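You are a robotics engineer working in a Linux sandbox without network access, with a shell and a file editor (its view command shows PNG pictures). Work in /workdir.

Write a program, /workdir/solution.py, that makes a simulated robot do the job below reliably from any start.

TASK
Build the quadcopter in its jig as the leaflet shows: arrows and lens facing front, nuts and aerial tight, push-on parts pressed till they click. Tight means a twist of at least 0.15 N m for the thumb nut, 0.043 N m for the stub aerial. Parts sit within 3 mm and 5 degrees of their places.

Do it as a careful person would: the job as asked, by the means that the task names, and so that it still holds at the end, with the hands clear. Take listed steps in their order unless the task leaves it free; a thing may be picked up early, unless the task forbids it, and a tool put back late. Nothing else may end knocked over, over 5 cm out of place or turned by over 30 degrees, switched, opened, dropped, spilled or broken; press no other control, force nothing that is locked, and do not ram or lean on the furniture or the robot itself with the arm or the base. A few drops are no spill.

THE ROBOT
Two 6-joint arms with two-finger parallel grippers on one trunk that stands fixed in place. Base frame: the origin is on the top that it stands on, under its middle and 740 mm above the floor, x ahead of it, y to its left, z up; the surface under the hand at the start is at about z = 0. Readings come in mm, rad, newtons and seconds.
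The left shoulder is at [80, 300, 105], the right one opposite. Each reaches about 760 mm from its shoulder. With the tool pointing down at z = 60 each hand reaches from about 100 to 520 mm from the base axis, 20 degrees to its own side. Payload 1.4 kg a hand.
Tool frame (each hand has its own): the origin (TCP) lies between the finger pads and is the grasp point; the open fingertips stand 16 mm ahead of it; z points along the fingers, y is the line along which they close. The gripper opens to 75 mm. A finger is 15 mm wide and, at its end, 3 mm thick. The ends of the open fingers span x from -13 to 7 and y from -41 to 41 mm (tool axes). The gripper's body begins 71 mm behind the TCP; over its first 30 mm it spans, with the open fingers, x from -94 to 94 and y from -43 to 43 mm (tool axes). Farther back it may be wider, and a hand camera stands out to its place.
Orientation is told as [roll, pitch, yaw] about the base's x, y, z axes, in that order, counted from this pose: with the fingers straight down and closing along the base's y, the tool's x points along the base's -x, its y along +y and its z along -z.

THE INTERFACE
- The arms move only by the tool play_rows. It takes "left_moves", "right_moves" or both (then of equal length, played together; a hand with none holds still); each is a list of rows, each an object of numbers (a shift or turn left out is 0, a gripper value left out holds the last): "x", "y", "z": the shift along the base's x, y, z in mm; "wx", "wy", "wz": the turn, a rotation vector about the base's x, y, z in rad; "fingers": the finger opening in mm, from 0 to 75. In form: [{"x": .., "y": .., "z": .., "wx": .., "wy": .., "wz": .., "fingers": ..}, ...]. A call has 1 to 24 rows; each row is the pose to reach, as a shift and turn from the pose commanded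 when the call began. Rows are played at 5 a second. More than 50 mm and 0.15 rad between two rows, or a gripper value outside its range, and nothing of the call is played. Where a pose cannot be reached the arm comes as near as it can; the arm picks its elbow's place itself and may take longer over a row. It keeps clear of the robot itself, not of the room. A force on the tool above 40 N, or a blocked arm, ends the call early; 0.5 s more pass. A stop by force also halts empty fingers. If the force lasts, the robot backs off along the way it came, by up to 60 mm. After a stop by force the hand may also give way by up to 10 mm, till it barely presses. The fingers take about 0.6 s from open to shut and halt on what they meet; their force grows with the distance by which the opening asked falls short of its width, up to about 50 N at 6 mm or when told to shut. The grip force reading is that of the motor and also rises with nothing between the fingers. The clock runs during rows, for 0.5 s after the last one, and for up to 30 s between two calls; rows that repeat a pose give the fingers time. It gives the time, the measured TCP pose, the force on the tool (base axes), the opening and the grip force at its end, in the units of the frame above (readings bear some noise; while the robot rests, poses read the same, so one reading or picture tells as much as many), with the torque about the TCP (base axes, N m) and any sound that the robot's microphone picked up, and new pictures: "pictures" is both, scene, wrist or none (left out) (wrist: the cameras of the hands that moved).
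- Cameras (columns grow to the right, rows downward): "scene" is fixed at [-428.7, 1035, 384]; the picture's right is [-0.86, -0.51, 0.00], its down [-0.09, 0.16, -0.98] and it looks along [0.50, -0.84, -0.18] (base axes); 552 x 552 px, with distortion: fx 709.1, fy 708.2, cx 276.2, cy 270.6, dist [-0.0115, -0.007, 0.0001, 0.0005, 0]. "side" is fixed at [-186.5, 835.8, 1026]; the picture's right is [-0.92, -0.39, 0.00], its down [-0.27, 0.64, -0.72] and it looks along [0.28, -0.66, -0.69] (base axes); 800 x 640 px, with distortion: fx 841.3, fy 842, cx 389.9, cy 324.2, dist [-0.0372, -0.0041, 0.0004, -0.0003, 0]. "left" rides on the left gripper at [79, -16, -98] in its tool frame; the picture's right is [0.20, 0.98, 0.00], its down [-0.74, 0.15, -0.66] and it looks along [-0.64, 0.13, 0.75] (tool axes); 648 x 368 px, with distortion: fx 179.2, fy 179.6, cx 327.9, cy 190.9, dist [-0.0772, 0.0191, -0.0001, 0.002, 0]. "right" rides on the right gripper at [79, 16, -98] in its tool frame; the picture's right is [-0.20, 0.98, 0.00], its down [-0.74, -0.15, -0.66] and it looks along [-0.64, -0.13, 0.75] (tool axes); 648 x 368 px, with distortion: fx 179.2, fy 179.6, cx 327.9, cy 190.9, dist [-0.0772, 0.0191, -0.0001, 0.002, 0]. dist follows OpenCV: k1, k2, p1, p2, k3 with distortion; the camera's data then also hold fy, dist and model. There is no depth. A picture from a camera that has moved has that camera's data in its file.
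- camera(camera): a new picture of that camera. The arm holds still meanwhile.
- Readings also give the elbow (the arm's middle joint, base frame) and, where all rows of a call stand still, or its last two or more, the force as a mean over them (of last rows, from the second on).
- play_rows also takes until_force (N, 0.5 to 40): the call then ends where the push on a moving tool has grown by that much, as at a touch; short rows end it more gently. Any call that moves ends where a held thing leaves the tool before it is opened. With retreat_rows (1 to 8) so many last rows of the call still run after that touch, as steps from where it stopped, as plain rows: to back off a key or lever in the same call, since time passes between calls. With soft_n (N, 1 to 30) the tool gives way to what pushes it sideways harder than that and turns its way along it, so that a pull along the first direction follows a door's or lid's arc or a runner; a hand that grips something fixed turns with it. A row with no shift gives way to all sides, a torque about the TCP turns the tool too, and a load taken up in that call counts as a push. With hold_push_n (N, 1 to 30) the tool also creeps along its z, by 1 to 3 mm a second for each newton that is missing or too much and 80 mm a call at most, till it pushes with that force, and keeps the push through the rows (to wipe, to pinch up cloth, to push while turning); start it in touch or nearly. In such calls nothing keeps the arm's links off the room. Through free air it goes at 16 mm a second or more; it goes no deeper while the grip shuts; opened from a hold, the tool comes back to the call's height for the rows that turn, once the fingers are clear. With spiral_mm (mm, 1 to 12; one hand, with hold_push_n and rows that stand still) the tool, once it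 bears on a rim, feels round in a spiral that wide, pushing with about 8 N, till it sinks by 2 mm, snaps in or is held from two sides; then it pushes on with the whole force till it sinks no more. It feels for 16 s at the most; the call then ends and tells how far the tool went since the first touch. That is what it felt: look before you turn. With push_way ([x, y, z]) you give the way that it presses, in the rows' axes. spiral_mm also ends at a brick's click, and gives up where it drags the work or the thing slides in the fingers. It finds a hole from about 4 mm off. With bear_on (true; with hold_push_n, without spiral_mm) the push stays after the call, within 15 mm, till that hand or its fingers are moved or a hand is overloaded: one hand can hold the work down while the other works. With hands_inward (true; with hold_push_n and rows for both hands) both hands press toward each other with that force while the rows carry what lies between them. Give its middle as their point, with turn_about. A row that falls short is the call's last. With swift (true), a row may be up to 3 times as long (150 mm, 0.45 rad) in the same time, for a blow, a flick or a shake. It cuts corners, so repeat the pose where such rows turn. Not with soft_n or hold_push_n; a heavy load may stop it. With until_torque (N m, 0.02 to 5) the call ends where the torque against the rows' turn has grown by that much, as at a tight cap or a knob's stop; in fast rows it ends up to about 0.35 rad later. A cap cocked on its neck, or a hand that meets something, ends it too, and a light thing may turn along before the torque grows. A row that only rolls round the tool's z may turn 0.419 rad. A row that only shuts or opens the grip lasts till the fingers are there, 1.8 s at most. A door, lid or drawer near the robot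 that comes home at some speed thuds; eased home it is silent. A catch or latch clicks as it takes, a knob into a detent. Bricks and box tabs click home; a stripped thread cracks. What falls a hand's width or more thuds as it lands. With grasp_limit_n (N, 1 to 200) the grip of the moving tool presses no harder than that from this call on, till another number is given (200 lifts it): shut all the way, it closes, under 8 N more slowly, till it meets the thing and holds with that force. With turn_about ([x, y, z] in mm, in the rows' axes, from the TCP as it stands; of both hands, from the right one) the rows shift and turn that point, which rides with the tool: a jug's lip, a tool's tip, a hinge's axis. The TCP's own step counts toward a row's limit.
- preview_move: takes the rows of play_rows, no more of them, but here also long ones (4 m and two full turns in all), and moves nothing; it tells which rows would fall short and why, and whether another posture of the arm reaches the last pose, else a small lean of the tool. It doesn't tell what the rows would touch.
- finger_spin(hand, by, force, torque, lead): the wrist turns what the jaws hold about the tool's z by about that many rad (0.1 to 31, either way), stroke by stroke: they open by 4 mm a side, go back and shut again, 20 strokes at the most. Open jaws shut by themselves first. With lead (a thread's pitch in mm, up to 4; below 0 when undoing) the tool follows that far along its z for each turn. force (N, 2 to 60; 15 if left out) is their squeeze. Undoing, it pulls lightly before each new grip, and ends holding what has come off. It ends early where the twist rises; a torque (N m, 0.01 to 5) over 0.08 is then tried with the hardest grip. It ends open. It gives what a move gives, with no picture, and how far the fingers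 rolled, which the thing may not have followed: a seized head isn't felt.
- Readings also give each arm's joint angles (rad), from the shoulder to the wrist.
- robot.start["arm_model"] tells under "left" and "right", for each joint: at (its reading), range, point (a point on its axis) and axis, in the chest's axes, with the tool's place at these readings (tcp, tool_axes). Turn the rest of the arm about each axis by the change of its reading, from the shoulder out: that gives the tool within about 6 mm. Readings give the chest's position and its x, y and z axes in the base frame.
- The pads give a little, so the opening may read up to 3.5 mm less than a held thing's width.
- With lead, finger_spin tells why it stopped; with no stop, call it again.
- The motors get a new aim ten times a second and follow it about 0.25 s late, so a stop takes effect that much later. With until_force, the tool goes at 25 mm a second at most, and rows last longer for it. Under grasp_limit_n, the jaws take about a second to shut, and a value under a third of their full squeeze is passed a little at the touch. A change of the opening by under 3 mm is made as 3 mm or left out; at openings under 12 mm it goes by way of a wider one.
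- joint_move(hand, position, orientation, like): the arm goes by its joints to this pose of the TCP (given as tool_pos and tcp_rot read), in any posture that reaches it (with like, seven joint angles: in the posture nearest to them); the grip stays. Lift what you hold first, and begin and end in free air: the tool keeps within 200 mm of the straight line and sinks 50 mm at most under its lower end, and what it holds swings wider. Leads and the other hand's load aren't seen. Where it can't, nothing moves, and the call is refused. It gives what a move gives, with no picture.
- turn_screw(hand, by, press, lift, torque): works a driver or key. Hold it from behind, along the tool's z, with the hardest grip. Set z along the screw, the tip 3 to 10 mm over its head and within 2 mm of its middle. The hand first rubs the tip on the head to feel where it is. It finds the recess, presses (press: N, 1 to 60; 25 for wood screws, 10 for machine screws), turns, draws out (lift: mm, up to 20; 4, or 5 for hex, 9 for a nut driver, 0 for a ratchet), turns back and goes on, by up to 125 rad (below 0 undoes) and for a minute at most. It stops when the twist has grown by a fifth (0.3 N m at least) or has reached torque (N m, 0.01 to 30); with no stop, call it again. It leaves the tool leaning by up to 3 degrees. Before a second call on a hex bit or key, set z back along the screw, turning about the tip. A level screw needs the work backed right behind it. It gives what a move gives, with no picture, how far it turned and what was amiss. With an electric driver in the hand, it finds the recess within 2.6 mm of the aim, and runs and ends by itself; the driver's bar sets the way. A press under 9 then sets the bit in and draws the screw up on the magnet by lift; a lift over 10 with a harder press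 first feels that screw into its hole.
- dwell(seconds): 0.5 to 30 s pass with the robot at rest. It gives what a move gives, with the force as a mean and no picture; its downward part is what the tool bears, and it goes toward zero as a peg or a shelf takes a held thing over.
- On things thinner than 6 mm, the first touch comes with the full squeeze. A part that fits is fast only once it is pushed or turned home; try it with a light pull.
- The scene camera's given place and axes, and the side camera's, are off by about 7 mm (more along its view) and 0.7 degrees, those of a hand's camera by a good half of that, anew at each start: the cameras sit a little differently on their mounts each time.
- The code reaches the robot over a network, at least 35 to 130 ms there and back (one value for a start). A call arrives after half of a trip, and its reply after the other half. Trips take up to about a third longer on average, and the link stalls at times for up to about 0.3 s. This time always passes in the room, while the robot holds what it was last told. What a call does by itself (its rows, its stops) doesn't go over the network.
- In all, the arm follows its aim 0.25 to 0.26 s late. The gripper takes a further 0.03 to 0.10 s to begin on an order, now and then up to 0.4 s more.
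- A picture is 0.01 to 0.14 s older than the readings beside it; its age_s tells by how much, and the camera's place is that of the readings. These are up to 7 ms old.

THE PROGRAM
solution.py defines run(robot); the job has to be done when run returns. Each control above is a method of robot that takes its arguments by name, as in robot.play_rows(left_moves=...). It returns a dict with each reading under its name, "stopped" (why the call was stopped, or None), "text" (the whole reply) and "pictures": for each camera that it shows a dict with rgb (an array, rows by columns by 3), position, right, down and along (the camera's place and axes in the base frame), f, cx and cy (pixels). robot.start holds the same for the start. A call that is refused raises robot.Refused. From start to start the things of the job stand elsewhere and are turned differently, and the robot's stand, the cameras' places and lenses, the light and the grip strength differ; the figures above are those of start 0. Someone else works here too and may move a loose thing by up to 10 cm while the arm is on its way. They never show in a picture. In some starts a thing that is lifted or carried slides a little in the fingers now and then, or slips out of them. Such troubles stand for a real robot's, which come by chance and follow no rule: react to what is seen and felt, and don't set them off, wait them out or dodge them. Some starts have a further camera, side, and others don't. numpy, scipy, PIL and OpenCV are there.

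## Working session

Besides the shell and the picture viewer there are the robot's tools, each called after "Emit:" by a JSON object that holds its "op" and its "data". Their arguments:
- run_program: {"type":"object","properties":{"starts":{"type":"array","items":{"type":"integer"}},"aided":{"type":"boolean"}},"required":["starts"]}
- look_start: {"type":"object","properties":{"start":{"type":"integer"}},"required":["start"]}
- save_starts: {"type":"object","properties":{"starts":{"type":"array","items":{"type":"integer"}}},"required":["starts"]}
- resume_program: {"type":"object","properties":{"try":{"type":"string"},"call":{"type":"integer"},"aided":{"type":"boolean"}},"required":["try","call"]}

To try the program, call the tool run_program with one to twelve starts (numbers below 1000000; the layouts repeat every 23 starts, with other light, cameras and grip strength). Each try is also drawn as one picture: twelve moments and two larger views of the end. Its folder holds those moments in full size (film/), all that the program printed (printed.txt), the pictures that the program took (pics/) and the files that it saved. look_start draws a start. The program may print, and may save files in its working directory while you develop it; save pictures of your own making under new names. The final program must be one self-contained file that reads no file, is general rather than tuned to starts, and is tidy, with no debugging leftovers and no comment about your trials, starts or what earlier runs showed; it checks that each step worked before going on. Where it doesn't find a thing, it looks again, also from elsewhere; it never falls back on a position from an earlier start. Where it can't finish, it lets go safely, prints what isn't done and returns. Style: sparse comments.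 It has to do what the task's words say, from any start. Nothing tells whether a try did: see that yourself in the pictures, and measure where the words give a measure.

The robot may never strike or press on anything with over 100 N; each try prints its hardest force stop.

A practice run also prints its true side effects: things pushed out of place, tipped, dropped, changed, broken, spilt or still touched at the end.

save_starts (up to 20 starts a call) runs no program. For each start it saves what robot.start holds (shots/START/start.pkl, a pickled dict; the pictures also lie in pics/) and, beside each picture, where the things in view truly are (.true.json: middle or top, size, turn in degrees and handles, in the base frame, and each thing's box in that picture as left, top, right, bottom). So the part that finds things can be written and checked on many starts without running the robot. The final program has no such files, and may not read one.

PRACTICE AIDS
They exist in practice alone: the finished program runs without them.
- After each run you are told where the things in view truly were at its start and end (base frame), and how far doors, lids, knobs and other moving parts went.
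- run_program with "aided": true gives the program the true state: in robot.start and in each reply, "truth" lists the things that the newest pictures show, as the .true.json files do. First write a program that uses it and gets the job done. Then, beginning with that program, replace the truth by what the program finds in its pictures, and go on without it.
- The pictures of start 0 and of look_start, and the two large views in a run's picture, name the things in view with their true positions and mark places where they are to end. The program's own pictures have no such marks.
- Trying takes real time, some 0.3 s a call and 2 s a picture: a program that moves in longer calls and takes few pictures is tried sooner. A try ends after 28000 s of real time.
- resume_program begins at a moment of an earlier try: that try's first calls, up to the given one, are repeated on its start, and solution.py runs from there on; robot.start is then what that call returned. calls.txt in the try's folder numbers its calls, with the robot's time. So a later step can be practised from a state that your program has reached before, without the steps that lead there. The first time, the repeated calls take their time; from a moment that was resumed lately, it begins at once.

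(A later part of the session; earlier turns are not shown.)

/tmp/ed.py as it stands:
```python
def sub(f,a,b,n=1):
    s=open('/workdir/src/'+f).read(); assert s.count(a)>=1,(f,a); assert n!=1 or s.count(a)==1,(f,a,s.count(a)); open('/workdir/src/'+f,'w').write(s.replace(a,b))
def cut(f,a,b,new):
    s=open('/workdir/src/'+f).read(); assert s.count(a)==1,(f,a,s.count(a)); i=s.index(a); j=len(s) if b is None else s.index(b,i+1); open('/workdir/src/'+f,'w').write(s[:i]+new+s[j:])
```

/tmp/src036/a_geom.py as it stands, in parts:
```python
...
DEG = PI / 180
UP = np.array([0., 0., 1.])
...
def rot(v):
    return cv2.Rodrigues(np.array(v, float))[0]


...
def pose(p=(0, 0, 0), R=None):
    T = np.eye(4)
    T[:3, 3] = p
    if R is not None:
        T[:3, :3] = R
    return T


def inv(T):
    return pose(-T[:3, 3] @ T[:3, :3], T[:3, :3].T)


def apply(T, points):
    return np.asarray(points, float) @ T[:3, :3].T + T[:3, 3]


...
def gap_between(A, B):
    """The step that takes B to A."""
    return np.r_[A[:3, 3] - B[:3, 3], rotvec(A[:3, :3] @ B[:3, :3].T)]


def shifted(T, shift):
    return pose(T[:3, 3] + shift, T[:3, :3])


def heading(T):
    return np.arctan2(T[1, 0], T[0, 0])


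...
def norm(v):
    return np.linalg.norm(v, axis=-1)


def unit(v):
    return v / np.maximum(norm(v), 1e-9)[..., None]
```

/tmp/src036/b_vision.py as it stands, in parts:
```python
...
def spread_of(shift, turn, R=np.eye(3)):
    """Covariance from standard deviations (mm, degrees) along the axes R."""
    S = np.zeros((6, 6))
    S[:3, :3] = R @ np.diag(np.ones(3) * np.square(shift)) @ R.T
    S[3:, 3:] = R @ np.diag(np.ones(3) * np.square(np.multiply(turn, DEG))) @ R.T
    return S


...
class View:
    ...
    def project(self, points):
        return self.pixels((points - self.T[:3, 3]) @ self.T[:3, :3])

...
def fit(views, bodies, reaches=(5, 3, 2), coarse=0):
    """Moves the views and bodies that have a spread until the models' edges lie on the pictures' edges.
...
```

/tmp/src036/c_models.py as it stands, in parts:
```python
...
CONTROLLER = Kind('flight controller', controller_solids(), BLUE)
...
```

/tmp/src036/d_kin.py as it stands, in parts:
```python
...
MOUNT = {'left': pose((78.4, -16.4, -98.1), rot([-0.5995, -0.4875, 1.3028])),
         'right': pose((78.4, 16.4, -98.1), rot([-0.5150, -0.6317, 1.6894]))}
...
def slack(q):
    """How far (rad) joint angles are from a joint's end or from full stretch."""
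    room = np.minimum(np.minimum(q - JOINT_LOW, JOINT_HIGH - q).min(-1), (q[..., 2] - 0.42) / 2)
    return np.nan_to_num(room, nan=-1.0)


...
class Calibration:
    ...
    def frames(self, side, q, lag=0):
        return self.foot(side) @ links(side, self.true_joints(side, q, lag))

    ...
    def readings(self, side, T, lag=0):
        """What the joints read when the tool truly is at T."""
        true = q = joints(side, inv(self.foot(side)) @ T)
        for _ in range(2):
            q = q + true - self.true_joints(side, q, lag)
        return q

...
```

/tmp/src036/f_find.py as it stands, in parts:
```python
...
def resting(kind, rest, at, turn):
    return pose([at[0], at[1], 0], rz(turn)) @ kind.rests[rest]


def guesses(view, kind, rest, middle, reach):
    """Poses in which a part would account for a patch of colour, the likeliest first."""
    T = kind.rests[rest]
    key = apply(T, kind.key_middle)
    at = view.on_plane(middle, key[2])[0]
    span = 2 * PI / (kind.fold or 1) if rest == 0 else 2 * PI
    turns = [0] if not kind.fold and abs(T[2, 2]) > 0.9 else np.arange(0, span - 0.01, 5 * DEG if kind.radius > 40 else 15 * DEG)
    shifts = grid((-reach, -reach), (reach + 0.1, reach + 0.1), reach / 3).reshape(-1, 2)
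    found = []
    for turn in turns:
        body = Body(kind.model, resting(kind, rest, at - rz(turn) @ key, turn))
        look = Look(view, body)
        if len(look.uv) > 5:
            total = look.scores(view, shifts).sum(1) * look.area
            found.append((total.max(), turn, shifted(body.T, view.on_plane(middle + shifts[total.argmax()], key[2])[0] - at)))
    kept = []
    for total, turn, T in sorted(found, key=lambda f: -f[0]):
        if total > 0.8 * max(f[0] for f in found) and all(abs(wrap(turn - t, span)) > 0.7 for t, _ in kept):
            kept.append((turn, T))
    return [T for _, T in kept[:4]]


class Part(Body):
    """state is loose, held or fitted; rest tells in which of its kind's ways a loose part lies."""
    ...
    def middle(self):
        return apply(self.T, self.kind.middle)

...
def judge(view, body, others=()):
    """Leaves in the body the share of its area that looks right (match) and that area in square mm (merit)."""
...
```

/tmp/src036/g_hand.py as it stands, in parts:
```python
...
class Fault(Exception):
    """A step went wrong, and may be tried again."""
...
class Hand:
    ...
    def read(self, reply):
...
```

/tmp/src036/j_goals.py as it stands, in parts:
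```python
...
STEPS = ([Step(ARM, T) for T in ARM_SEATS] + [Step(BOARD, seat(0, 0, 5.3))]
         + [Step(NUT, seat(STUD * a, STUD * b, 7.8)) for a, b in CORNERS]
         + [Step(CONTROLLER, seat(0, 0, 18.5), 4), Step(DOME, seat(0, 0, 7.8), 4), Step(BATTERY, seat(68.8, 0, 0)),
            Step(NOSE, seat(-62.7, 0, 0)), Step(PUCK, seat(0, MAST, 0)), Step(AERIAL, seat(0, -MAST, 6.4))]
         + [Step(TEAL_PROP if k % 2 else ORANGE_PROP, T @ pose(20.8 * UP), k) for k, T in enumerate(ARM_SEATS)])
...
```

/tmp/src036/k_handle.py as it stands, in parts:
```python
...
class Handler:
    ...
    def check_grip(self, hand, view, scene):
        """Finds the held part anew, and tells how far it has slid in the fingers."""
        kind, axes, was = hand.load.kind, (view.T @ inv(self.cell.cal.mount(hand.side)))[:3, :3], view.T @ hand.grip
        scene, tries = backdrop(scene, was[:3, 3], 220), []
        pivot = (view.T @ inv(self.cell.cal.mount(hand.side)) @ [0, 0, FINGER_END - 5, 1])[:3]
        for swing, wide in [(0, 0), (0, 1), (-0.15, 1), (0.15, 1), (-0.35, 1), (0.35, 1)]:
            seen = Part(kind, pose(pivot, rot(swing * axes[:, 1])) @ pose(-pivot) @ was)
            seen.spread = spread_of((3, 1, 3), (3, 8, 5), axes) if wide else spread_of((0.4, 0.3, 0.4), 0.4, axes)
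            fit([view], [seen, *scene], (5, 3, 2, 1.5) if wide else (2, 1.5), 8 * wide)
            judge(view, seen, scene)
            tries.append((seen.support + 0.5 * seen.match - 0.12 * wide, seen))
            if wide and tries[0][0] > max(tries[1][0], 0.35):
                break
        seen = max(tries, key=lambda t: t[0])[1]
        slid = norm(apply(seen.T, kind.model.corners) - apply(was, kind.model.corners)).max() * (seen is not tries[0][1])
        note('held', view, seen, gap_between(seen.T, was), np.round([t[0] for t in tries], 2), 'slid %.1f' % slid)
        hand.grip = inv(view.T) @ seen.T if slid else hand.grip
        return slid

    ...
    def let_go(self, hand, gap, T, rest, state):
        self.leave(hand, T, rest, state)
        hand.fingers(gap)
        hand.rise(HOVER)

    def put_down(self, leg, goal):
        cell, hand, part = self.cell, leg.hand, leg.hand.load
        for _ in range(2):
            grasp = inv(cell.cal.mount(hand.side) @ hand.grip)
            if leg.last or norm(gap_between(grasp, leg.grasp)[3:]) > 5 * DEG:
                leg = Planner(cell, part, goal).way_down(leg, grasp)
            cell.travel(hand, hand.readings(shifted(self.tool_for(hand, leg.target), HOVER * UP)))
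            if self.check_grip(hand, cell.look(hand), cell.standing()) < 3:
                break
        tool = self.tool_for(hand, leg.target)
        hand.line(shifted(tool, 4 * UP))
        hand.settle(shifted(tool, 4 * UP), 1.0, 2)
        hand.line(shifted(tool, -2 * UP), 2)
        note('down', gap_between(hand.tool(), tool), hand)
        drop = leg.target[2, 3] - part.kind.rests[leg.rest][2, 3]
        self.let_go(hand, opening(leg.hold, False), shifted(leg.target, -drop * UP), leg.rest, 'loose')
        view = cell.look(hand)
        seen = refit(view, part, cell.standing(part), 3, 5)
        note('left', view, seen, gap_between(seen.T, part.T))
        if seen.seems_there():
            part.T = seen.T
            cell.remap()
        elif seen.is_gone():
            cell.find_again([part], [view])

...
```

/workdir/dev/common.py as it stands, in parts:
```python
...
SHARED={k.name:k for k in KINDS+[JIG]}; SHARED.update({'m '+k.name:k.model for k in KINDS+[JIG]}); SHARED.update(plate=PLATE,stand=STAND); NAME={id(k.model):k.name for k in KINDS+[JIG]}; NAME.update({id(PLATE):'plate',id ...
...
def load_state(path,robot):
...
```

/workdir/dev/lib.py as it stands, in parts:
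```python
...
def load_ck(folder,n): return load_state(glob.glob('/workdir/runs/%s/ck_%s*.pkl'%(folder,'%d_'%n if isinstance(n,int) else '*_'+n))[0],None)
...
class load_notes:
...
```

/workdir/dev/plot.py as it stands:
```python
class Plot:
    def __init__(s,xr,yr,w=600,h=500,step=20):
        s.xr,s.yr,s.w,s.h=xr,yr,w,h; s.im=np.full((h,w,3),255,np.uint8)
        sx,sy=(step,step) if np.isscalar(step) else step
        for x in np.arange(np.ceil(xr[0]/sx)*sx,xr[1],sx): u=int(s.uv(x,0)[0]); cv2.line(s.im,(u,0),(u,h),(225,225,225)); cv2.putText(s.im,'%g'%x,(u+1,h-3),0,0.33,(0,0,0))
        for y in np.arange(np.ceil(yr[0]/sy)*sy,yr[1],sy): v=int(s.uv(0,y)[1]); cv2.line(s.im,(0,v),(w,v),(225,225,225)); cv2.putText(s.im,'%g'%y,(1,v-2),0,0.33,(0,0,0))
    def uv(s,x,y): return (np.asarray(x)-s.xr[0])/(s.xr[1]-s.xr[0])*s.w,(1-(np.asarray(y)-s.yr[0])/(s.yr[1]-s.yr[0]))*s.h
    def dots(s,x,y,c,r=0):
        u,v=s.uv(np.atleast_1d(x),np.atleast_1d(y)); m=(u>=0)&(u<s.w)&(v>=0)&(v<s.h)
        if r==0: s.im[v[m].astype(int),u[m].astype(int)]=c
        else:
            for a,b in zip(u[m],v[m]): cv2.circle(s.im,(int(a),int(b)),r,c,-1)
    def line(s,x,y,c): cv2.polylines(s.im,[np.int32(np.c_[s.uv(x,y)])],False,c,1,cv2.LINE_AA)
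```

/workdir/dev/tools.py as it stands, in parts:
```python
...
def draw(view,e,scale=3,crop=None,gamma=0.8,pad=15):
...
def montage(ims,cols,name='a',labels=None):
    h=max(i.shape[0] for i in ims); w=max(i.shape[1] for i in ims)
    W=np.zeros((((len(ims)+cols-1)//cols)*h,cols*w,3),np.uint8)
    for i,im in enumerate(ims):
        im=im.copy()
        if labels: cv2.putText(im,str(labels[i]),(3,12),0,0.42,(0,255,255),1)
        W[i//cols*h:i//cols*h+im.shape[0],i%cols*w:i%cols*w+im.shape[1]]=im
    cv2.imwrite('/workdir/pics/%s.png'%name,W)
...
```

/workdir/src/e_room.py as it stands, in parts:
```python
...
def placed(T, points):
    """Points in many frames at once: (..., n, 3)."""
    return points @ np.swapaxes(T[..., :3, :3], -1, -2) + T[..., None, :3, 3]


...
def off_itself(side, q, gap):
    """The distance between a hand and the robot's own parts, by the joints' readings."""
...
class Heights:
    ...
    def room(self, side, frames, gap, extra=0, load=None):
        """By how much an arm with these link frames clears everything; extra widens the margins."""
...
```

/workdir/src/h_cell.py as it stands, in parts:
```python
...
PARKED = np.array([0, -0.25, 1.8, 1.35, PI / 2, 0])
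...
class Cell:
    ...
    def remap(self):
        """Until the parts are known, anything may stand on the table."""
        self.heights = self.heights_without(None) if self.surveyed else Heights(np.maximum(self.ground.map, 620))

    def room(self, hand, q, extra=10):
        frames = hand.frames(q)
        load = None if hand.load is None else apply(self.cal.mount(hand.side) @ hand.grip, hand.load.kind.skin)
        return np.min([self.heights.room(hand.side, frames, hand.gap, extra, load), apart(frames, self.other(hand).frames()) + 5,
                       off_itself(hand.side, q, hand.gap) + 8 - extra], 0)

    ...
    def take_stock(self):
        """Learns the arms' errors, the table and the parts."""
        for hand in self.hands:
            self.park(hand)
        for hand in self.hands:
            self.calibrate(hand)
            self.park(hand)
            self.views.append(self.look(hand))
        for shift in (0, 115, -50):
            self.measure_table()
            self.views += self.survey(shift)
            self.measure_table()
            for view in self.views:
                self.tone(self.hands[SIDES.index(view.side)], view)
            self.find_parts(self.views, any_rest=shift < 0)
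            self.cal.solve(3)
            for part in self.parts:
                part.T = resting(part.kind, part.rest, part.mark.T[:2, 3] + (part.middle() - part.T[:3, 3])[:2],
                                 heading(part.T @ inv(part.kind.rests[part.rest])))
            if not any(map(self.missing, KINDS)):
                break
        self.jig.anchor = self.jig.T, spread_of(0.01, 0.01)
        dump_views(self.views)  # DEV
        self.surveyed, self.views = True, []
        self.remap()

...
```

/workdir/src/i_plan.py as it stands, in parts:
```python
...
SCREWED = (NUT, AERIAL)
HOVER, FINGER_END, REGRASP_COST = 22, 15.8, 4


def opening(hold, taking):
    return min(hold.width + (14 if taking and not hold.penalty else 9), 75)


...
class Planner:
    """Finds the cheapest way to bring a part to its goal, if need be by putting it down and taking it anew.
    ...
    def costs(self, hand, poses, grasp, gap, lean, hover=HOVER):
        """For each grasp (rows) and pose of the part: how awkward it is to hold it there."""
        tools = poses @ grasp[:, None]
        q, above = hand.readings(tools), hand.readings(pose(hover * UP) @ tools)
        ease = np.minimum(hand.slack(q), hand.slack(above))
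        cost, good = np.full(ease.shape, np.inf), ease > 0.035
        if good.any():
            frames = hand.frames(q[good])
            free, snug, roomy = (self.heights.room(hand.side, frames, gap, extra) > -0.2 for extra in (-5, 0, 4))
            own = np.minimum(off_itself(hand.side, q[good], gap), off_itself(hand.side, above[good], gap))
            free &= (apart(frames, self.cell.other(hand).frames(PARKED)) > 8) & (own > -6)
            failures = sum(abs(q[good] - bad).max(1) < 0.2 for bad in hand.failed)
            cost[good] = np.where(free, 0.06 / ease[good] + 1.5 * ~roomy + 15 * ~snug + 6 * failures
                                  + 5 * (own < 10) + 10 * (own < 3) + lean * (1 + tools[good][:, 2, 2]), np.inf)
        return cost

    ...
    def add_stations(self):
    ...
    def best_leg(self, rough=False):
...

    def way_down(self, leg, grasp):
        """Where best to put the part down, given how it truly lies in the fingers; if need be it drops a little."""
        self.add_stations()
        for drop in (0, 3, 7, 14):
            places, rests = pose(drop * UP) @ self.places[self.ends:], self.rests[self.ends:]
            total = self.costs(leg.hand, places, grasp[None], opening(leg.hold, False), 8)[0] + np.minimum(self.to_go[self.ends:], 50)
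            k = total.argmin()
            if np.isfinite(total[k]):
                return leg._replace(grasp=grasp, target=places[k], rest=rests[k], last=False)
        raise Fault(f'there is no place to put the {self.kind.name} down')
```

```bash
cd /workdir && cat > /tmp/e1.py <<'EOF'
exec(open('/tmp/ed.py').read())
sub('h_cell.py','off_itself(hand.side, q, hand.gap) + 8 - extra]','off_itself(hand.side, q, hand.gap) + 6 - max(extra, 8)]')
sub('i_plan.py','5 * (own < 10) + 10 * (own < 3)','4 * (own < 9) + 10 * (own < 5)')
EOF
python /tmp/e1.py
cat > /tmp/p2.py <<'EOF'
exec(open('dev/lib.py').read())
import time
def cell_for(s):
    fs=[f for f in sorted(glob.glob('runs/03[3-9]_start*/ck_*_s0.pkl')+glob.glob('runs/04*_start*/ck_*_s0.pkl')) if int(f.split('start')[1].split('/')[0])%23==s]
    if fs: f=fs[-1]
    else: f=glob.glob('runs/02[12]_start%d/ck_*_stock.pkl'%s)[0]
    c=load_state(f,None)
    for h in c.hands: h.q=h.aim=PARKED; h.load=None
    return c,f
def plan_all(c):
    out=[]
    for k,(kind,T,host) in enumerate(STEPS):
        goal=c.jig.T@T; legs=[]
        for it in range(5):
            if not any(p.kind is kind and p.state=='loose' for p in c.parts): leg=None; p=None; break
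            leg,p=best_leg(c,kind,goal)
            if leg is None: break
            own=off_itself(leg.hand.side,leg.hand.readings(leg.source@leg.grasp),opening(leg.hold,True))
            legs.append('%s%d/%d'%(leg.hand.side[0]+('~%.1f~'%leg.hold.penalty if leg.hold.penalty else ''),*[round(np.arccos(min(1,-(X@leg.grasp)[2,2]))/DEG) for X in (leg.source,leg.target)])+('(own %d)'%own if own<12 else '')+('[c%d]'%leg.cost if leg.cost>18 else ''))
            p.T,p.rest=leg.target,leg.rest
            if leg.last: break
            c.remap()
        if leg is None: out.append('**%s NONE %s**'%(kind.name,None if p is None else (p.middle()[:2].round(),p.rest)))
        else: out.append('>'.join(legs))
        if p is not None: p.T,p.state=goal,'fitted'
        c.remap()
    return out
if __name__=='__main__':
  for s in map(int,sys.argv[1:]):
    c,f=cell_for(s); t0=time.time()
    out=plan_all(c)
    print(s,f.split('/')[1],'%.0fs'%(time.time()-t0),' '.join(out),flush=True)
EOF
(timeout 570 python /tmp/p2.py 6 7 9 11 0 1 2 3 > /tmp/o1.txt 2>&1 & timeout 570 python /tmp/p2.py 12 13 14 15 16 17 18 19 > /tmp/o2.txt 2>&1; wait); cat /tmp/o1.txt /tmp/o2.txt
```

```text
6 036_start75 11s l0/0 l9/9 l27/27 l27/27 l9/9(own 10) l9/9 l18/18 l9/9 l0/0 r9/9 r18/18 l27/27>l18/18 l9/9 l42/38>l0/0 l0/0>r46/46>r9/9 r0/0>l0/0 r18/18 r0/0 r18/18
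7 036_start76 15s l0/0 l9/9 l9/9 l9/9>l0/0 r9/9 l9/9 l18/18 l9/9 l~2.1~28/28>l0/0 r9/9 r9/9 l9/9 l18/18>r9/9 l40/40>l0/0 l14/14>r46/46>r9/9 r18/18>l0/0 r9/9 r18/18>r0/0 r9/9
9 036_start78 10s l0/0 l9/9 l27/27 l~0.2~48/48>l0/0 l0/0 l9/9 l9/9 l0/0 l0/0 r18/18 r36/36(own 6)>l9/9 l9/9 l9/9(own 8) r0/0>l40/40>l0/0 l9/9 r0/0>l0/0 l27/27 r0/0 l9/9
11 036_start80 25s r9/9 r18/18 l27/27>r0/0 l18/18 r0/0 l18/18 l0/0>r0/0 l0/0>r0/0 l18/18 r~2.1~42/42>r0/0 r0/0 l0/0>r9/9 l27/27 r0/0>l40/40>r0/0 l~3.3~12/12[c19]>r46/46>r0/0 r18/18 r0/0 r~0.4~6/6>r0/0 r18/18
0 036_start69 22s l0/0>r9/9 r0/0 r18/18 l~0.2~0/0>r0/0 r0/0 l18/18 l0/0>r0/0 l18/18 l9/9 r18/18 r0/0 l0/0>r9/9 r9/9 r0/0>l40/40>r0/0 l0/0>r44/48>r0/0 r18/18 r9/9 r0/0 r0/0
1 036_start70 11s l0/0 l9/9 l0/0 l0/0>l0/0 l9/9 l0/0 l9/9 l0/0 l0/0 r0/0>l0/0 r27/27 l36/36(own 8)>l9/9 l~0.4~24/24>l9/9 r40/40>l0/0 l18/18 r0/0>l0/0 r9/9>l18/18 r27/27 r36/36>l0/0
2 036_start71 9s l0/0 l9/9 l0/0 l0/0 l0/0 l0/0 l9/9 l0/0 l0/0 l0/0 r18/18 l9/9 l0/0>l9/9 r0/0>l40/40>l0/0 l9/9 r0/0>l0/0 l18/18 r0/0 r~3.3~38/38>l0/0
3 036_start72 16s l0/0 l18/18>r0/0 l~0.2~0/0>l0/0 r~1.1~12/12>l0/0 r0/0 l0/0 l9/9 l0/0 l0/0 r0/0(own 1)[c31] r9/9 l9/9 l0/0>l9/9 r38/42(own 11)>l0/0 l~0.4~18/18>r46/46>r0/0 l18/18[c19] r0/0 r0/0 r~0.4~0/0>l0/0
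12 021_start12 12s l0/0 l9/9 l9/9 l18/18>l0/0 l9/9 l9/9 l18/18 l0/0 l0/0 r9/9 r0/0>l9/9 l9/9 l~2.4~30/30>l9/9 r0/0>l40/40>l0/0 l18/18 r0/0>l0/0 r0/0 r0/0 l0/0
13 034_start36 16s r9/9 r18/18 l0/0>r0/0 l~0.4~18/18>r0/0 r0/0 l18/18 l0/0>r0/0 l9/9>r0/0 l9/9>r0/0 r9/9>r0/0 r0/0 l0/0>r9/9 l9/9 r32/48>r0/0 l0/0>r0/0 r18/18 r0/0 r0/0 r0/0
14 035_start60 13s l0/0 l9/9 l~0.2~0/0>l0/0 l~0.2~12/12>l0/0 r18/18>l9/9 l9/9 l18/18 l9/9 l0/0 r9/9 r9/9 l18/18 l9/9 r0/0>l40/40>l0/0 l18/18 r0/0>l0/0 r9/9 r9/9 r9/9
15 035_start61 13s l0/0 l~0.2~0/0>r0/0 l~0.2~0/0>l0/0 l~0.2~6/6>l0/0 r9/9 l9/9 l18/18 l9/9 l0/0 r9/9 r9/9 l9/9 l27/27 l~0.4~6/6>l40/40>l0/0 l18/18 r0/0>l0/0 r0/0 r0/0 l0/0
16 035_start62 9s l0/0 l9/9 l0/0 l18/18 r18/18 l0/0 l9/9 l0/0(own 11) l9/9 r18/18 r18/18 l9/9 l9/9 r34/46>l0/0 l46/46>l9/9 l9/9 r0/0>l18/18 r0/0 r~0.4~0/0>l0/0
17 022_start17 15s r9/9(own 11) r0/0 l0/0>r0/0 l9/9>r0/0 r0/0 l18/18 l0/0>r0/0 l0/0>r0/0 l9/9 r27/27>r0/0 r0/0 r18/18 l9/9 r40/40>r0/0 l0/0>r0/0 r18/18 r0/0 r9/9 r18/18
18 022_start18 19s r9/9 r18/18 r27/27 l9/9 r~1.1~36/36>r0/0 l18/18 l0/0>r0/0 l0/0>r0/0 l9/9 r0/0 r0/0 l0/0>r9/9 l9/9>r9/9 r14/14>r42/38>r0/0 l0/0>r46/46>r0/0 r18/18 r0/0 r27/27>r0/0 r0/0
19 035_start65 7s l0/0 l9/9 l0/0 l~0.2~12/12>l0/0 l0/0 l0/0 l9/9(own 11) l0/0 l0/0 r~1.1~42/42>l0/0 l0/0 l9/9 l18/18 r40/40>l0/0 l9/9 r27/27 r9/9 r0/0 r27/27
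```

```bash
cd /workdir && grep '^== flight' -A14 runs/036_start72/log.txt | cut -c1-170 | head -30; cat > /tmp/t.py <<'EOF'
exec(open('/tmp/p2.py').read().split("if __name__")[0])
c=load_ck('036_start72','s9')
for h in c.hands: h.q=h.aim=PARKED
p=[p for p in c.parts if p.kind is CONTROLLER][0]; print(p.middle(),heading(p.T)/DEG,[(x.kind.name,x.middle().round()) for x in c.parts if norm(x.middle()-p.middle())<130])
P=Planner(c,p,c.jig.T@STEPS[9].seat); P.add_stations()
for rough in (False,True):
    leg=P.best_leg(rough); h=leg.hand; q=h.readings(leg.source@leg.grasp)
    print(leg.cost,h.side,leg.hold,q,off_itself(h.side,q,opening(leg.hold,True)),off_itself(h.side,h.readings(pose(22*UP)@leg.source@leg.grasp),opening(leg.hold,True)),[P.heights.room(h.side,h.frames(q),opening(leg.hold,True),e) for e in (-5,0,4)],h.slack(q))
EOF
python /tmp/t.py
```

```text
== flight controller [ 143. -351.] right last cost 17.2 pen 0.0 tilt 0/0 t 1205.0
hover #80 sup 0.86 ext 381 match 0.73 shown 1.00 [ 2.4 -1.6  0.  -0.   0.  -0.3] gap 45.8 F [0.4 0.  0.8]
closed #81 sup 0.83 ext 374 match 0.56 shown 0.99 [-0.2  0.5  0.  -0.  -0.  -0. ] gap 31.0 F [-0.6  0.1  0.9] [ 0.7 -0.2 -2.4 -0.1  0.1 -0. ]
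goal [323.9  21.9  48.5]
jig #82 sup 0.57 ext 676 [ 0.6 -0.  -0.5 -0.1 -0.1 -0. ] [ 0.1  0.7 -0.  -0.  -0.   0. ]
held #83 sup 0.79 ext 374 match 0.58 shown 0.99 [-0.   0.   0.1  0.  -0.1 -0. ] [1.08 1.  ] slid 0.0
jig #84 sup 0.56 ext 703 [ 0.8 -0.  -0.5 -0.1 -0.1 -0. ] [ 0.1  0.8 -0.   0.  -0.   0. ]
held #85 sup 0.85 ext 374 match 0.58 shown 0.99 [ 0.   0.   0.1 -0.  -0.1 -0. ] [1.14 1.05] slid 0.0
lined up [ 1.2  0.9  8.6  0.1 -0.2 -0.2]
lowered [ 0.1 -0.6  3.7  0.2 -0.3 -0.3] gap 31.0 F [2.6 1.5 4.7]  TRUE [[333.0, 20.0, 58.0], -90.0, 1]
 stirred [ 1.4 -0.2  1.7 -0.4  0.1 -0.2] gap 31.0 F [0.8 1.6 1.1] TRUE [[334.0, 21.0, 56.0], -90.0, 0]
lowered [ 0.9  0.1  0.4 -0.1 -0.3 -0.1] gap 31.0 F [ 0.3 -0.7  1. ]  TRUE [[334.0, 20.0, 55.0], -90.0, 1]
 push 8 sunk 1.8 [ 0.  -0.4 -2.  -0.3 -0.1 -0.1] gap 31.0 F [1.4 0.6 9.5]  TRUE [[334.0, 20.0, 55.0], -90.0, 1]
 push 13 sunk 3.0 [ 0.1 -0.8 -3.3 -0.4 -0.2  0. ] gap 31.0 F [ 0.3 -0.2 11.9]  TRUE [[334.0, 20.0, 55.0], -90.0, 1]
 push 17 sunk 4.5 [-0.1 -1.  -4.8 -0.5 -0.2 -0. ] gap 31.0 F [ 1.4  0.7 17. ] heard: snap TRUE [[334.0, 20.0, 54.0], -90.0, 1]
[ 143.01 -350.98    4.32] -89.50298331538085 [('flight controller', array([ 143., -351.,    4.]))]
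31.17544292315097 right Hold(point=(0, 0, 6.5), axis=(0, 1, 0), width=32, depth=6, floor=1.2, penalty=0, any_side=False, faces=((0, 1, 0), 32)) [-0.88 -0.55  2.64  0.99  1.59  0.67] 1.2160853975048767 0.9222391446454594 [np.float64(1.1999446736168498), np.float64(-113.49994245121744), np.float64(-760.9328252935652)] 0.3949131129879535
35.343833653251096 right Hold(point=(0, 0, 6.5), axis=(np.float64(0.0), np.float64(1.0), np.float64(0.0)), width=np.float64(32.0), depth=6, floor=1.2, penalty=np.float64(0.1), any_side=False, faces=((0, 1, 0), 32)) [-0.88 -0.55  2.64  0.99  1.59  0.67] 3.280673383136339 2.322771863805805 [np.float64(1.199947572112288), np.float64(-113.49994534971287), np.float64(-760.9328252935652)] 0.3949131129879535
```

```bash
cd /workdir && grep '^== flight' -A22 runs/036_start80/log.txt | cut -c1-190 | head -50; cat dev/n.py; S=3 COLS=3 BOTH=1 python dev/n.py 036_start80:77 036_start80:78 036_start80:79
```

```text
== flight controller [ 656. -480.] right via cost 11.8 pen 2.1 tilt 42/42 t 1171.6
hover #78 sup 0.55 ext 345 match 0.57 shown 1.00 [ 5.6  2.   0.   0.  -0.   1.1] gap 52.8 F [-2.  -0.3  0.4]
closed #79 sup 0.20 ext 304 match 0.58 shown 0.99 [ 1.2  0.8  0.  -0.  -0.  -0. ] gap 31.2 F [ 1.1 -0.3  1.2] [-2.7  0.7 -0.8  0.   1.1 -0. ]
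held #80 sup 0.56 ext 204 match 0.81 shown 1.00 [-4.97 -0.68 -4.77 -0.1   0.34  0.02] [0.47 0.51 0.37 0.66 0.3  0.84] slid 12.4
Trying again: there is no place to put the flight controller down.
While recovering: there is no place to put the flight controller down.
While recovering: there is no place to put the flight controller down.
While recovering: there is no place to put the flight controller down.
!!!! GIVEUP the flight controller could not be put down
Traceback (most recent call last):
  File "solution.py", line 2250, in do_step
    self.put_down(leg, goal)
    ~~~~~~~~~~~~~^^^^^^^^^^^
  File "solution.py", line 1900, in put_down
    leg = Planner(cell, part, goal).way_down(leg, grasp)
  File "solution.py", line 1773, in way_down
    raise Fault(f'there is no place to put the {self.kind.name} down')
sol.Fault: there is no place to put the flight controller down

During handling of the above exception, another exception occurred:

Traceback (most recent call last):
  File "solution.py", line 2440, in finish_run
exec(open('dev/lib.py').read())
ims=[]; lab=[]; S=int(os.environ.get('S',2)); cache={}
def get(a):
    f,k=a.split(':')
    if f not in cache: cache[f]=load_notes(os.path.basename(sorted(glob.glob('runs/%s*'%f))[0]))
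    return cache[f][int(k)]
for a in sys.argv[1:]:
    tag,v,bs=get(a); v.spread=None
    bodies=[Body(getattr(SHARED[n],'model',SHARED[n]),T) for n,T in bs]; v.riders=[(gripper_model(round(v.gap)),inv(MOUNT[v.side]))]
    e=fit([v],bodies,(1.5,))[0] if bodies else None
    crop=tuple(map(int,os.environ['CROP'].split(','))) if 'CROP' in os.environ else None
    if crop is None:
        uv=v.project(apply(bodies[0].T,bodies[0].model.corners)); m=(uv.min(0)+uv.max(0))/2; r=int(os.environ.get('R',70)); m=np.clip(m,r,v.size-r).astype(int); crop=(m[0]-r,m[1]-r,m[0]+r,m[1]+r)
    if os.environ.get('BOTH') or os.environ.get('RAW'): ims.append(draw(v,None,S,crop)); lab.append(a+' '+tag)
    if not os.environ.get('RAW'): ims.append(draw(v,e,S,crop)); lab.append('%s %s %.2f'%(a,tag,bodies[0].support if bodies else 0))
montage(ims,int(os.environ.get('COLS',3)),labels=lab)
```

```bash
cd /workdir && S=3 COLS=4 BOTH=1 R=60 python dev/n.py 036_start80:78 036_start80:79 036_start80:80
```

```text
(no output)
```

View /workdir/pics/a.png

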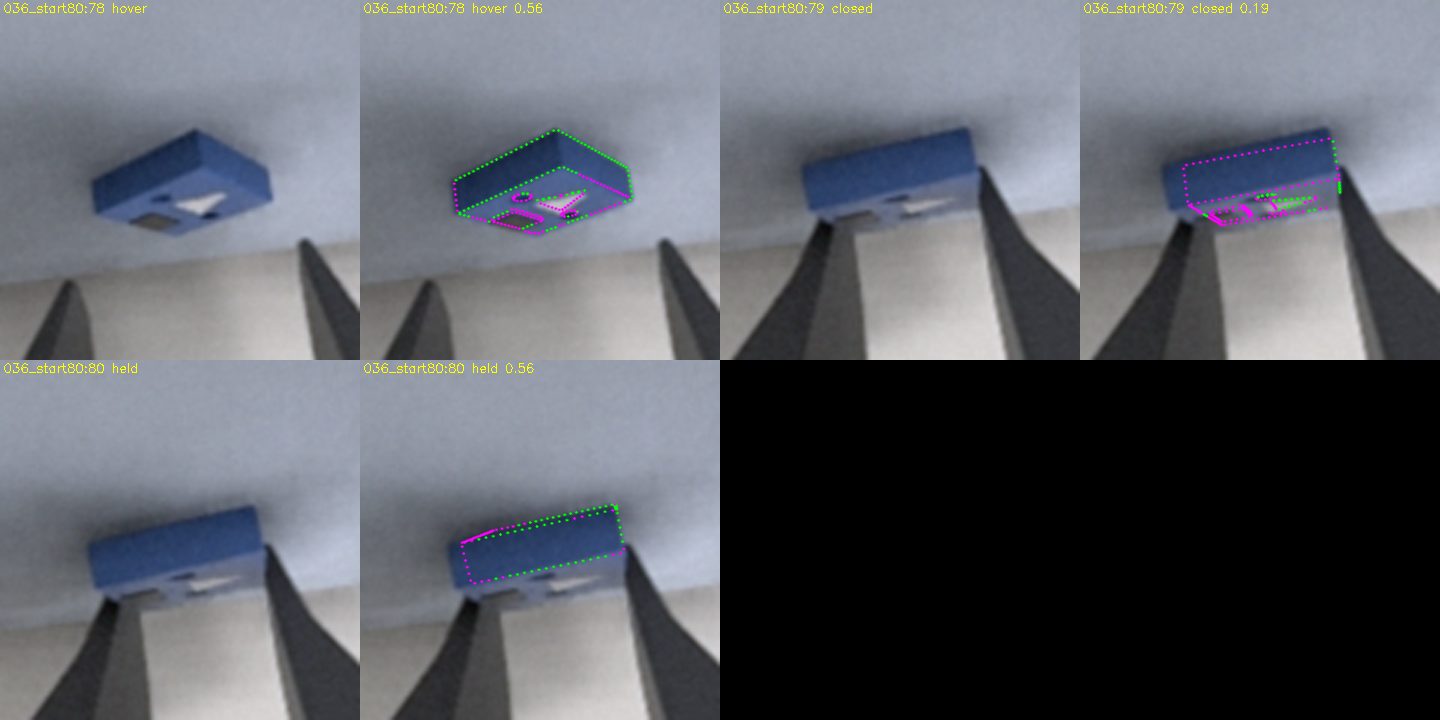

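```bash
cd /workdir && cat > /tmp/t.py <<'EOF'
exec(open('dev/lib.py').read())
import re
for F in sorted(glob.glob('runs/036_*')):
    F=os.path.basename(F); N=load_notes(F); log=open('runs/%s/log.txt'%F).read()
    for m in re.finditer(r'^closed #(\d+) sup ([\d.]+)',log,re.M):
        if float(m[2])>0.5: continue
        tag,v,bs=N[int(m[1])]; kind=SHARED[bs[0][0]]; T=bs[0][1]
        tool=v.T@inv(MOUNT[v.side]); along=unit(np.cross(tool[:3,1],UP))
        out=[]
        for d in (0,-5,5,-10,10):
            s=Part(kind,shifted(T,d*along)); s.spread=spread_of((3,3,0.7),(0.02,0.02,2)); fit([v],[s],(4,2.5,1.5),4); judge(v,s,[])
            g=gap_between(s.T,T); out.append('%.2f/%.2f(%.1f,%.1f)'%(s.support,s.match,g[:3]@along,g[2]))
        print(F,m[1],kind.name,m[2],*out)
EOF
timeout 550 python /tmp/t.py
```

```text
036_start69 56 thumb nut 0.30 0.29/0.07(-0.0,0.0) 0.21/-0.05(-5.5,-0.0) 0.29/0.07(0.2,-0.2) 0.14/-0.05(-6.5,0.1) 0.02/-0.08(10.2,0.0)
036_start69 102 nose camera 0.42 0.40/0.04(0.0,-0.0) 0.39/0.04(-0.3,0.2) 0.39/0.04(0.3,-0.2) 0.16/0.03(-8.1,0.1) 0.26/0.02(7.2,-0.2)
036_start69 113 positioning puck 0.07 0.10/-0.05(-0.4,-0.1) 0.19/-0.06(-6.2,-0.2) 0.13/-0.03(5.0,-0.0) 0.21/-0.06(-9.4,0.0) 0.09/-0.03(9.9,-0.0)
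036_start69 117 positioning puck 0.36 0.37/0.25(0.0,-0.0) 0.36/0.25(-0.2,0.1) 0.37/0.25(0.2,-0.2) 0.11/0.04(-9.8,0.0) 0.13/-0.02(9.7,-0.0)
036_start70 79 dome cover 0.43 0.45/0.63(-0.1,0.2) 0.46/0.63(-0.5,0.5) 0.44/0.64(0.2,-0.1) 0.13/0.49(-9.8,0.0) 0.20/0.60(9.1,-0.2)
036_start70 103 nose camera 0.29 0.30/0.34(0.6,0.1) 0.28/0.31(-1.9,0.2) 0.27/0.34(2.1,-0.3) 0.23/0.25(-6.0,0.3) 0.11/0.33(9.6,-0.0)
036_start70 117 positioning puck 0.11 0.20/0.09(-1.0,-0.1) 0.22/0.07(-4.8,0.0) 0.16/0.11(4.7,-0.1) 0.13/0.06(-9.0,0.1) 0.13/0.12(9.5,-0.1)
036_start70 122 positioning puck 0.40 0.38/0.25(0.0,-0.0) 0.38/0.25(-0.1,0.1) 0.39/0.25(0.2,-0.2) 0.14/0.04(-8.9,0.0) 0.21/0.05(9.4,-0.0)
036_start71 58 thumb nut 0.50 0.49/0.17(-0.0,0.0) 0.49/0.17(-0.3,0.2) 0.48/0.17(0.3,-0.2) 0.20/0.05(-6.3,0.1) 0.03/0.10(9.9,-0.0)
036_start71 78 dome cover 0.43 0.46/0.21(-0.1,0.1) 0.46/0.21(-0.3,0.3) 0.45/0.21(0.2,-0.1) 0.12/0.10(-8.7,0.1) 0.05/0.25(7.2,-0.0)
036_start71 107 positioning puck 0.22 0.07/0.19(-0.2,-0.0) 0.18/0.18(-6.5,-0.2) 0.07/0.25(5.0,-0.0) 0.25/0.16(-9.7,0.0) 0.06/0.24(10.0,-0.0)
036_start71 151 teal propeller 0.42 0.48/0.41(0.2,0.0) 0.39/0.40(-1.8,0.4) 0.40/0.39(2.1,-0.3) 0.19/0.31(-9.4,0.1) 0.08/0.21(9.8,-0.0)
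036_start72 106 nose camera 0.50 0.48/0.12(0.0,-0.0) 0.47/0.11(-0.3,0.2) 0.47/0.12(0.3,-0.2) 0.14/-0.00(-7.6,0.1) 0.22/0.12(7.3,-0.2)
036_start72 113 positioning puck 0.24 0.10/0.21(-0.8,-0.1) 0.23/0.15(-7.1,-0.3) 0.13/0.24(4.6,-0.1) 0.30/0.13(-9.7,-0.0) 0.05/0.23(9.8,0.0)
036_start72 117 positioning puck 0.40 0.36/0.24(-0.0,-0.0) 0.36/0.24(-0.2,0.2) 0.21/0.14(4.0,-0.0) 0.11/0.02(-11.0,-0.0) 0.15/-0.01(9.5,-0.0)
036_start72 129 stub aerial 0.46 0.49/0.03(-0.3,-0.0) 0.40/0.05(-4.1,0.2) 0.28/0.02(4.8,-0.0) 0.26/0.05(-10.1,-0.0) 0.29/0.03(9.9,0.0)
036_start73 106 positioning puck 0.16 0.16/0.17(-0.5,-0.1) 0.32/0.13(-6.5,-0.1) 0.05/0.21(5.1,0.0) 0.33/0.12(-8.6,0.2) 0.05/0.20(9.9,-0.0)
036_start73 151 teal propeller 0.48 0.43/0.47(0.3,0.0) 0.35/0.44(-2.5,0.3) 0.39/0.46(2.3,-0.3) 0.10/0.36(-9.6,0.0) 0.15/0.33(9.8,-0.0)
036_start74 48 thumb nut 0.48 0.46/0.13(0.0,-0.0) 0.45/0.13(-0.1,0.1) 0.46/0.14(0.2,-0.2) 0.11/-0.00(-7.4,0.1) 0.03/0.10(9.0,-0.0)
036_start74 52 thumb nut 0.24 0.22/0.05(-0.0,-0.0) 0.18/-0.05(-5.2,-0.0) 0.21/0.05(0.4,-0.2) 0.13/-0.06(-6.4,0.1) 0.04/-0.09(9.9,0.0)
036_start74 66 thumb nut 0.46 0.47/0.18(-0.1,0.1) 0.47/0.17(-0.5,0.3) 0.44/0.18(0.4,-0.1) 0.21/0.06(-6.3,0.1) 0.02/0.12(9.4,-0.0)
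036_start74 70 thumb nut 0.23 0.20/0.05(-0.0,-0.0) 0.19/-0.04(-5.3,-0.0) 0.19/0.06(0.3,-0.2) 0.15/-0.05(-6.0,0.1) 0.01/-0.08(10.0,0.0)
036_start74 131 stub aerial 0.19 0.19/0.32(-0.0,0.1) 0.17/0.33(-5.2,0.0) 0.12/0.37(5.0,0.1) 0.16/0.32(-9.9,0.0) 0.14/0.37(9.9,0.0)
036_start75 98 positioning puck 0.13 0.11/-0.04(-0.8,-0.2) 0.26/-0.05(-7.4,-0.3) 0.07/-0.01(4.6,-0.0) 0.29/-0.05(-10.0,0.0) 0.09/0.02(10.2,0.1)
036_start75 102 positioning puck 0.46 0.42/0.43(0.0,-0.0) 0.42/0.43(-0.1,0.1) 0.20/0.25(4.3,0.0) 0.14/0.15(-10.1,-0.0) 0.14/0.11(8.5,-0.0)
036_start76 94 nose camera 0.33 0.38/0.42(0.1,0.0) 0.34/0.37(-2.5,0.2) 0.35/0.43(1.3,-0.4) 0.20/0.30(-6.8,0.2) 0.01/0.38(10.0,0.0)
036_start76 105 positioning puck 0.19 0.12/0.13(-1.0,-0.2) 0.28/0.10(-5.9,-0.1) 0.06/0.17(5.0,-0.0) 0.27/0.09(-8.8,0.1) 0.05/0.17(10.2,0.0)
036_start76 116 stub aerial 0.43 0.45/0.18(0.1,0.0) 0.42/0.17(-0.5,0.3) 0.47/0.18(3.9,-0.1) 0.10/0.03(-9.7,0.0) 0.26/0.10(9.9,-0.0)
036_start76 121 stub aerial 0.33 0.39/0.10(0.1,0.1) 0.29/0.13(-5.0,0.0) 0.55/0.06(5.2,0.1) 0.22/0.15(-10.1,-0.1) 0.47/0.04(9.8,-0.0)
036_start77 1 teal propeller 0.45 0.46/0.53(0.0,0.1) 0.43/0.53(-0.5,0.2) 0.36/0.53(2.3,-0.1) 0.10/0.31(-9.4,0.0) 0.18/0.46(9.3,-0.0)
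036_start79 31 motor arm 0.40 0.40/0.22(0.1,0.6) 0.17/0.21(-3.9,0.0) 0.32/0.21(0.7,0.0) 0.14/0.17(-8.9,0.1) 0.12/0.16(9.4,0.0)
036_start79 56 thumb nut 0.48 0.38/0.17(0.0,-0.0) 0.38/0.17(-0.1,0.1) 0.38/0.17(0.2,-0.2) 0.10/0.04(-7.8,0.1) 0.07/0.17(7.5,-0.1)
036_start79 67 thumb nut 0.48 0.42/0.18(0.0,-0.0) 0.42/0.18(-0.2,0.1) 0.42/0.18(0.2,-0.2) 0.11/0.07(-7.0,0.1) 0.06/0.17(7.2,-0.1)
036_start79 113 positioning puck 0.09 0.07/0.09(-0.8,-0.1) 0.18/0.07(-6.1,-0.2) 0.00/0.14(5.0,-0.0) 0.17/0.06(-8.3,0.2) 0.07/0.17(10.5,0.1)
036_start79 118 positioning puck 0.04 0.19/0.01(-2.4,-0.3) 0.21/0.01(-4.3,0.1) 0.01/0.04(5.0,-0.0) 0.09/0.01(-7.8,0.3) 0.04/0.03(10.2,-0.0)
036_start79 123 positioning puck 0.02 0.08/-0.01(-0.8,-0.1) 0.19/-0.02(-6.5,-0.2) 0.06/-0.01(5.6,-0.0) 0.19/-0.02(-8.9,0.2) 0.02/0.00(9.9,-0.0)
036_start79 159 orange propeller 0.35 0.32/0.16(-0.1,0.0) 0.32/0.16(-0.2,0.2) 0.32/0.16(0.1,-0.2) 0.02/-0.08(-8.8,0.1) 0.02/0.05(6.8,-0.1)
036_start80 50 thumb nut 0.50 0.49/0.14(0.0,-0.0) 0.48/0.13(-0.2,0.2) 0.49/0.14(0.3,-0.2) 0.19/0.01(-6.2,0.1) 0.09/0.08(7.2,-0.1)
036_start80 72 thumb nut 0.50 0.49/0.23(0.1,0.0) 0.49/0.22(-0.5,0.3) 0.47/0.23(0.7,-0.3) 0.19/-0.03(-11.8,-0.2) 0.42/0.24(1.7,-0.7)
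036_start80 79 flight controller 0.20 0.16/0.62(-4.2,-0.7) 0.19/0.60(-3.1,0.6) 0.17/0.54(4.6,-0.1) 0.15/0.62(-7.6,0.6) 0.15/0.50(9.2,-0.3)
```

```bash
cd /workdir && cat > /tmp/t.py <<'EOF'
exec(open('dev/lib.py').read())
N=load_notes('036_start80'); tag,v,bs=N[79]; kind=CONTROLLER; T=bs[0][1]
tool=v.T@inv(MOUNT[v.side]); along=unit(np.cross(tool[:3,1],UP)); y=tool[:3,1]
rng=np.random.default_rng(0); R=[]
for k in range(150):
    T0=pose(T[:3,3]+along*rng.uniform(-14,14)+y*rng.uniform(-3,3)+UP*rng.uniform(-4,4),rot(y*rng.uniform(-.15,.15))@T[:3,:3])
    s=Part(kind,T0); s.spread=spread_of(4,5); fit([v],[s],(5,4,2.5,1.5),4); judge(v,s,[]); g=gap_between(s.T,T)
    R.append((s.support,s.match,g[:3]@along,g[:3]@y,g[2],g[3:]@along/DEG,g[3:]@y/DEG,g[5]/DEG,s))
R.sort(key=lambda r:-r[0])
for r in R[:8]: print(np.round(r[:-1],2))
print('cam',v.T[:3,3],'part',T[:3,3],'along',along)
s=R[0][-1]; s.spread=None; e=fit([v],[s],(1.5,))[0]; uv=v.project(s.T[:3,3]).astype(int)
montage([draw(v,e,6,(uv[0]-60,uv[1]-60,uv[0]+60,uv[1]+60))],1)
EOF
timeout 550 python /tmp/t.py
```

```text
[  0.6    0.81 -13.62  -0.67  -1.27  -1.92  12.74   0.  ]
[  0.56   0.82 -12.12  -0.74  -1.66  -1.98  12.55  -0.17]
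[ 0.46  0.8  -4.54  0.01 -3.83 -1.77 11.33  1.49]
[ 0.44  0.78  5.31  0.19 -6.54 -1.51  9.34  1.41]
[  0.44   0.58 -13.76  -0.7    3.13  -3.    -1.91  -0.41]
[  0.43   0.58 -13.49  -0.72   3.11  -3.    -2.17  -0.41]
[  0.43   0.58 -13.4   -0.74   3.08  -2.99  -2.21  -0.45]
[  0.43   0.58 -13.24  -0.77   3.04  -3.12  -2.12  -0.48]
cam [ 539.3  -492.81   32.68] part [ 663.77 -479.39    0.01] along [ 0.98  0.22 -0.  ]
```

```bash
cd /workdir && cat > /tmp/e1.py <<'EOF'
exec(open('/tmp/ed.py').read())
cut('i_plan.py','    def way_down(',None,'''    def way_down(self, leg, grasp):
        """Where best to put the part down, given how it truly lies in the fingers; if need be it leans or drops a little."""
        self.add_stations()
        for drop, lean in LAST_RESORTS:
            places = self.places[self.ends:] @ pose(R=rot(lean * grasp[:3, 1]))
            places[:, 2, 3] += drop - placed(places, self.kind.model.corners)[..., 2].min(1)
            total = self.costs(leg.hand, places, grasp[None], opening(leg.hold, False), 8)[0] + np.minimum(self.to_go[self.ends:], 50)
            k = total.argmin()
            if np.isfinite(total[k]):
                return leg._replace(grasp=grasp, target=places[k], rest=self.rests[self.ends + k], last=False)
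        raise Fault(f'there is no place to put the {self.kind.name} down')
''')
sub('i_plan.py','''HOVER, FINGER_END, REGRASP_COST = 22, 15.8, 4
''','''HOVER, FINGER_END, REGRASP_COST = 22, 15.8, 4
LAST_RESORTS = sorted(itertools.product((0, 3, 7, 14), (0, 0.15, -0.15, 0.3, -0.3, 0.5, -0.5)), key=lambda way: way[0] + 35 * abs(way[1]))
''')
sub('k_handle.py','''        drop = leg.target[2, 3] - part.kind.rests[leg.rest][2, 3]
        self.let_go(hand, opening(leg.hold, False), shifted(leg.target, -drop * UP), leg.rest, 'loose')''','''        self.let_go(hand, opening(leg.hold, False), laid_flat(part.kind, leg.rest, leg.target), leg.rest, 'loose')''')
sub('f_find.py','''def guesses(view''','''def laid_flat(kind, rest, T):
    return resting(kind, rest, apply(T, kind.middle), heading(T @ inv(kind.rests[rest])))


def guesses(view''')
sub('h_cell.py','''                part.T = resting(part.kind, part.rest, part.mark.T[:2, 3] + (part.middle() - part.T[:3, 3])[:2],
                                 heading(part.T @ inv(part.kind.rests[part.rest])))''','''                part.T = laid_flat(part.kind, part.rest, pose(part.mark.T[:3, 3], part.T[:3, :3]))''')
sub('k_handle.py','0.5 * seen.match - 0.12 * wide, seen','0.5 * seen.match - 0.12 * wide - 0.15 * abs(swing), seen')
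EOF
python /tmp/e1.py; ls runs/036_start70 runs/036_start70/film | head -40; ls shots/1/pics shots/8/pics
python - <<'EOF'
import cv2,numpy as np,glob
ims=[]
for s in (1,8,3,11,15,20):
    f=glob.glob('/workdir/shots/%d/pics/*side.png'%s) or glob.glob('/workdir/shots/%d/pics/*scene.png'%s)
    im=cv2.imread(f[0]); im=cv2.resize(im,(600,480)); cv2.putText(im,str(s),(5,20),0,0.7,(0,255,255),2); ims.append(im)
cv2.imwrite('/workdir/pics/a.png',np.vstack([np.hstack(ims[:3]),np.hstack(ims[3:])]))
EOF
```

```text
runs/036_start70:
calls.txt
ck_1022_s17.pkl
ck_1056_s18.pkl
ck_1110_s19.pkl
ck_117_s2.pkl
ck_168_s3.pkl
ck_214_s4.pkl
ck_237_s5.pkl
ck_342_s6.pkl
ck_391_s7.pkl
ck_450_s8.pkl
ck_556_s9.pkl
ck_611_s10.pkl
ck_62_s0.pkl
ck_675_s11.pkl
ck_730_s12.pkl
ck_803_s13.pkl
ck_864_s14.pkl
ck_89_s1.pkl
ck_908_s15.pkl
ck_966_s16.pkl
film
film.png
log.txt
notes.pkl
pics
plays.pkl
printed.txt
solution.py
views.pkl

runs/036_start70/film:
00_0s.png
01_60s.png
02_116s.png
03_209s.png
04_324s.png
05_498s.png
06_766s.png
shots/1/pics:
000_left.json
000_left.png
000_left.true.json
000_right.json
000_right.png
000_right.true.json
000_scene.json
000_scene.png
000_scene.true.json
000_side.json
000_side.png
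000_side.true.json

shots/8/pics:
000_left.json
000_left.png
000_left.true.json
000_right.json
000_right.png
000_right.true.json
000_scene.json
000_scene.png
000_scene.true.json
000_side.json
000_side.png
000_side.true.json
```

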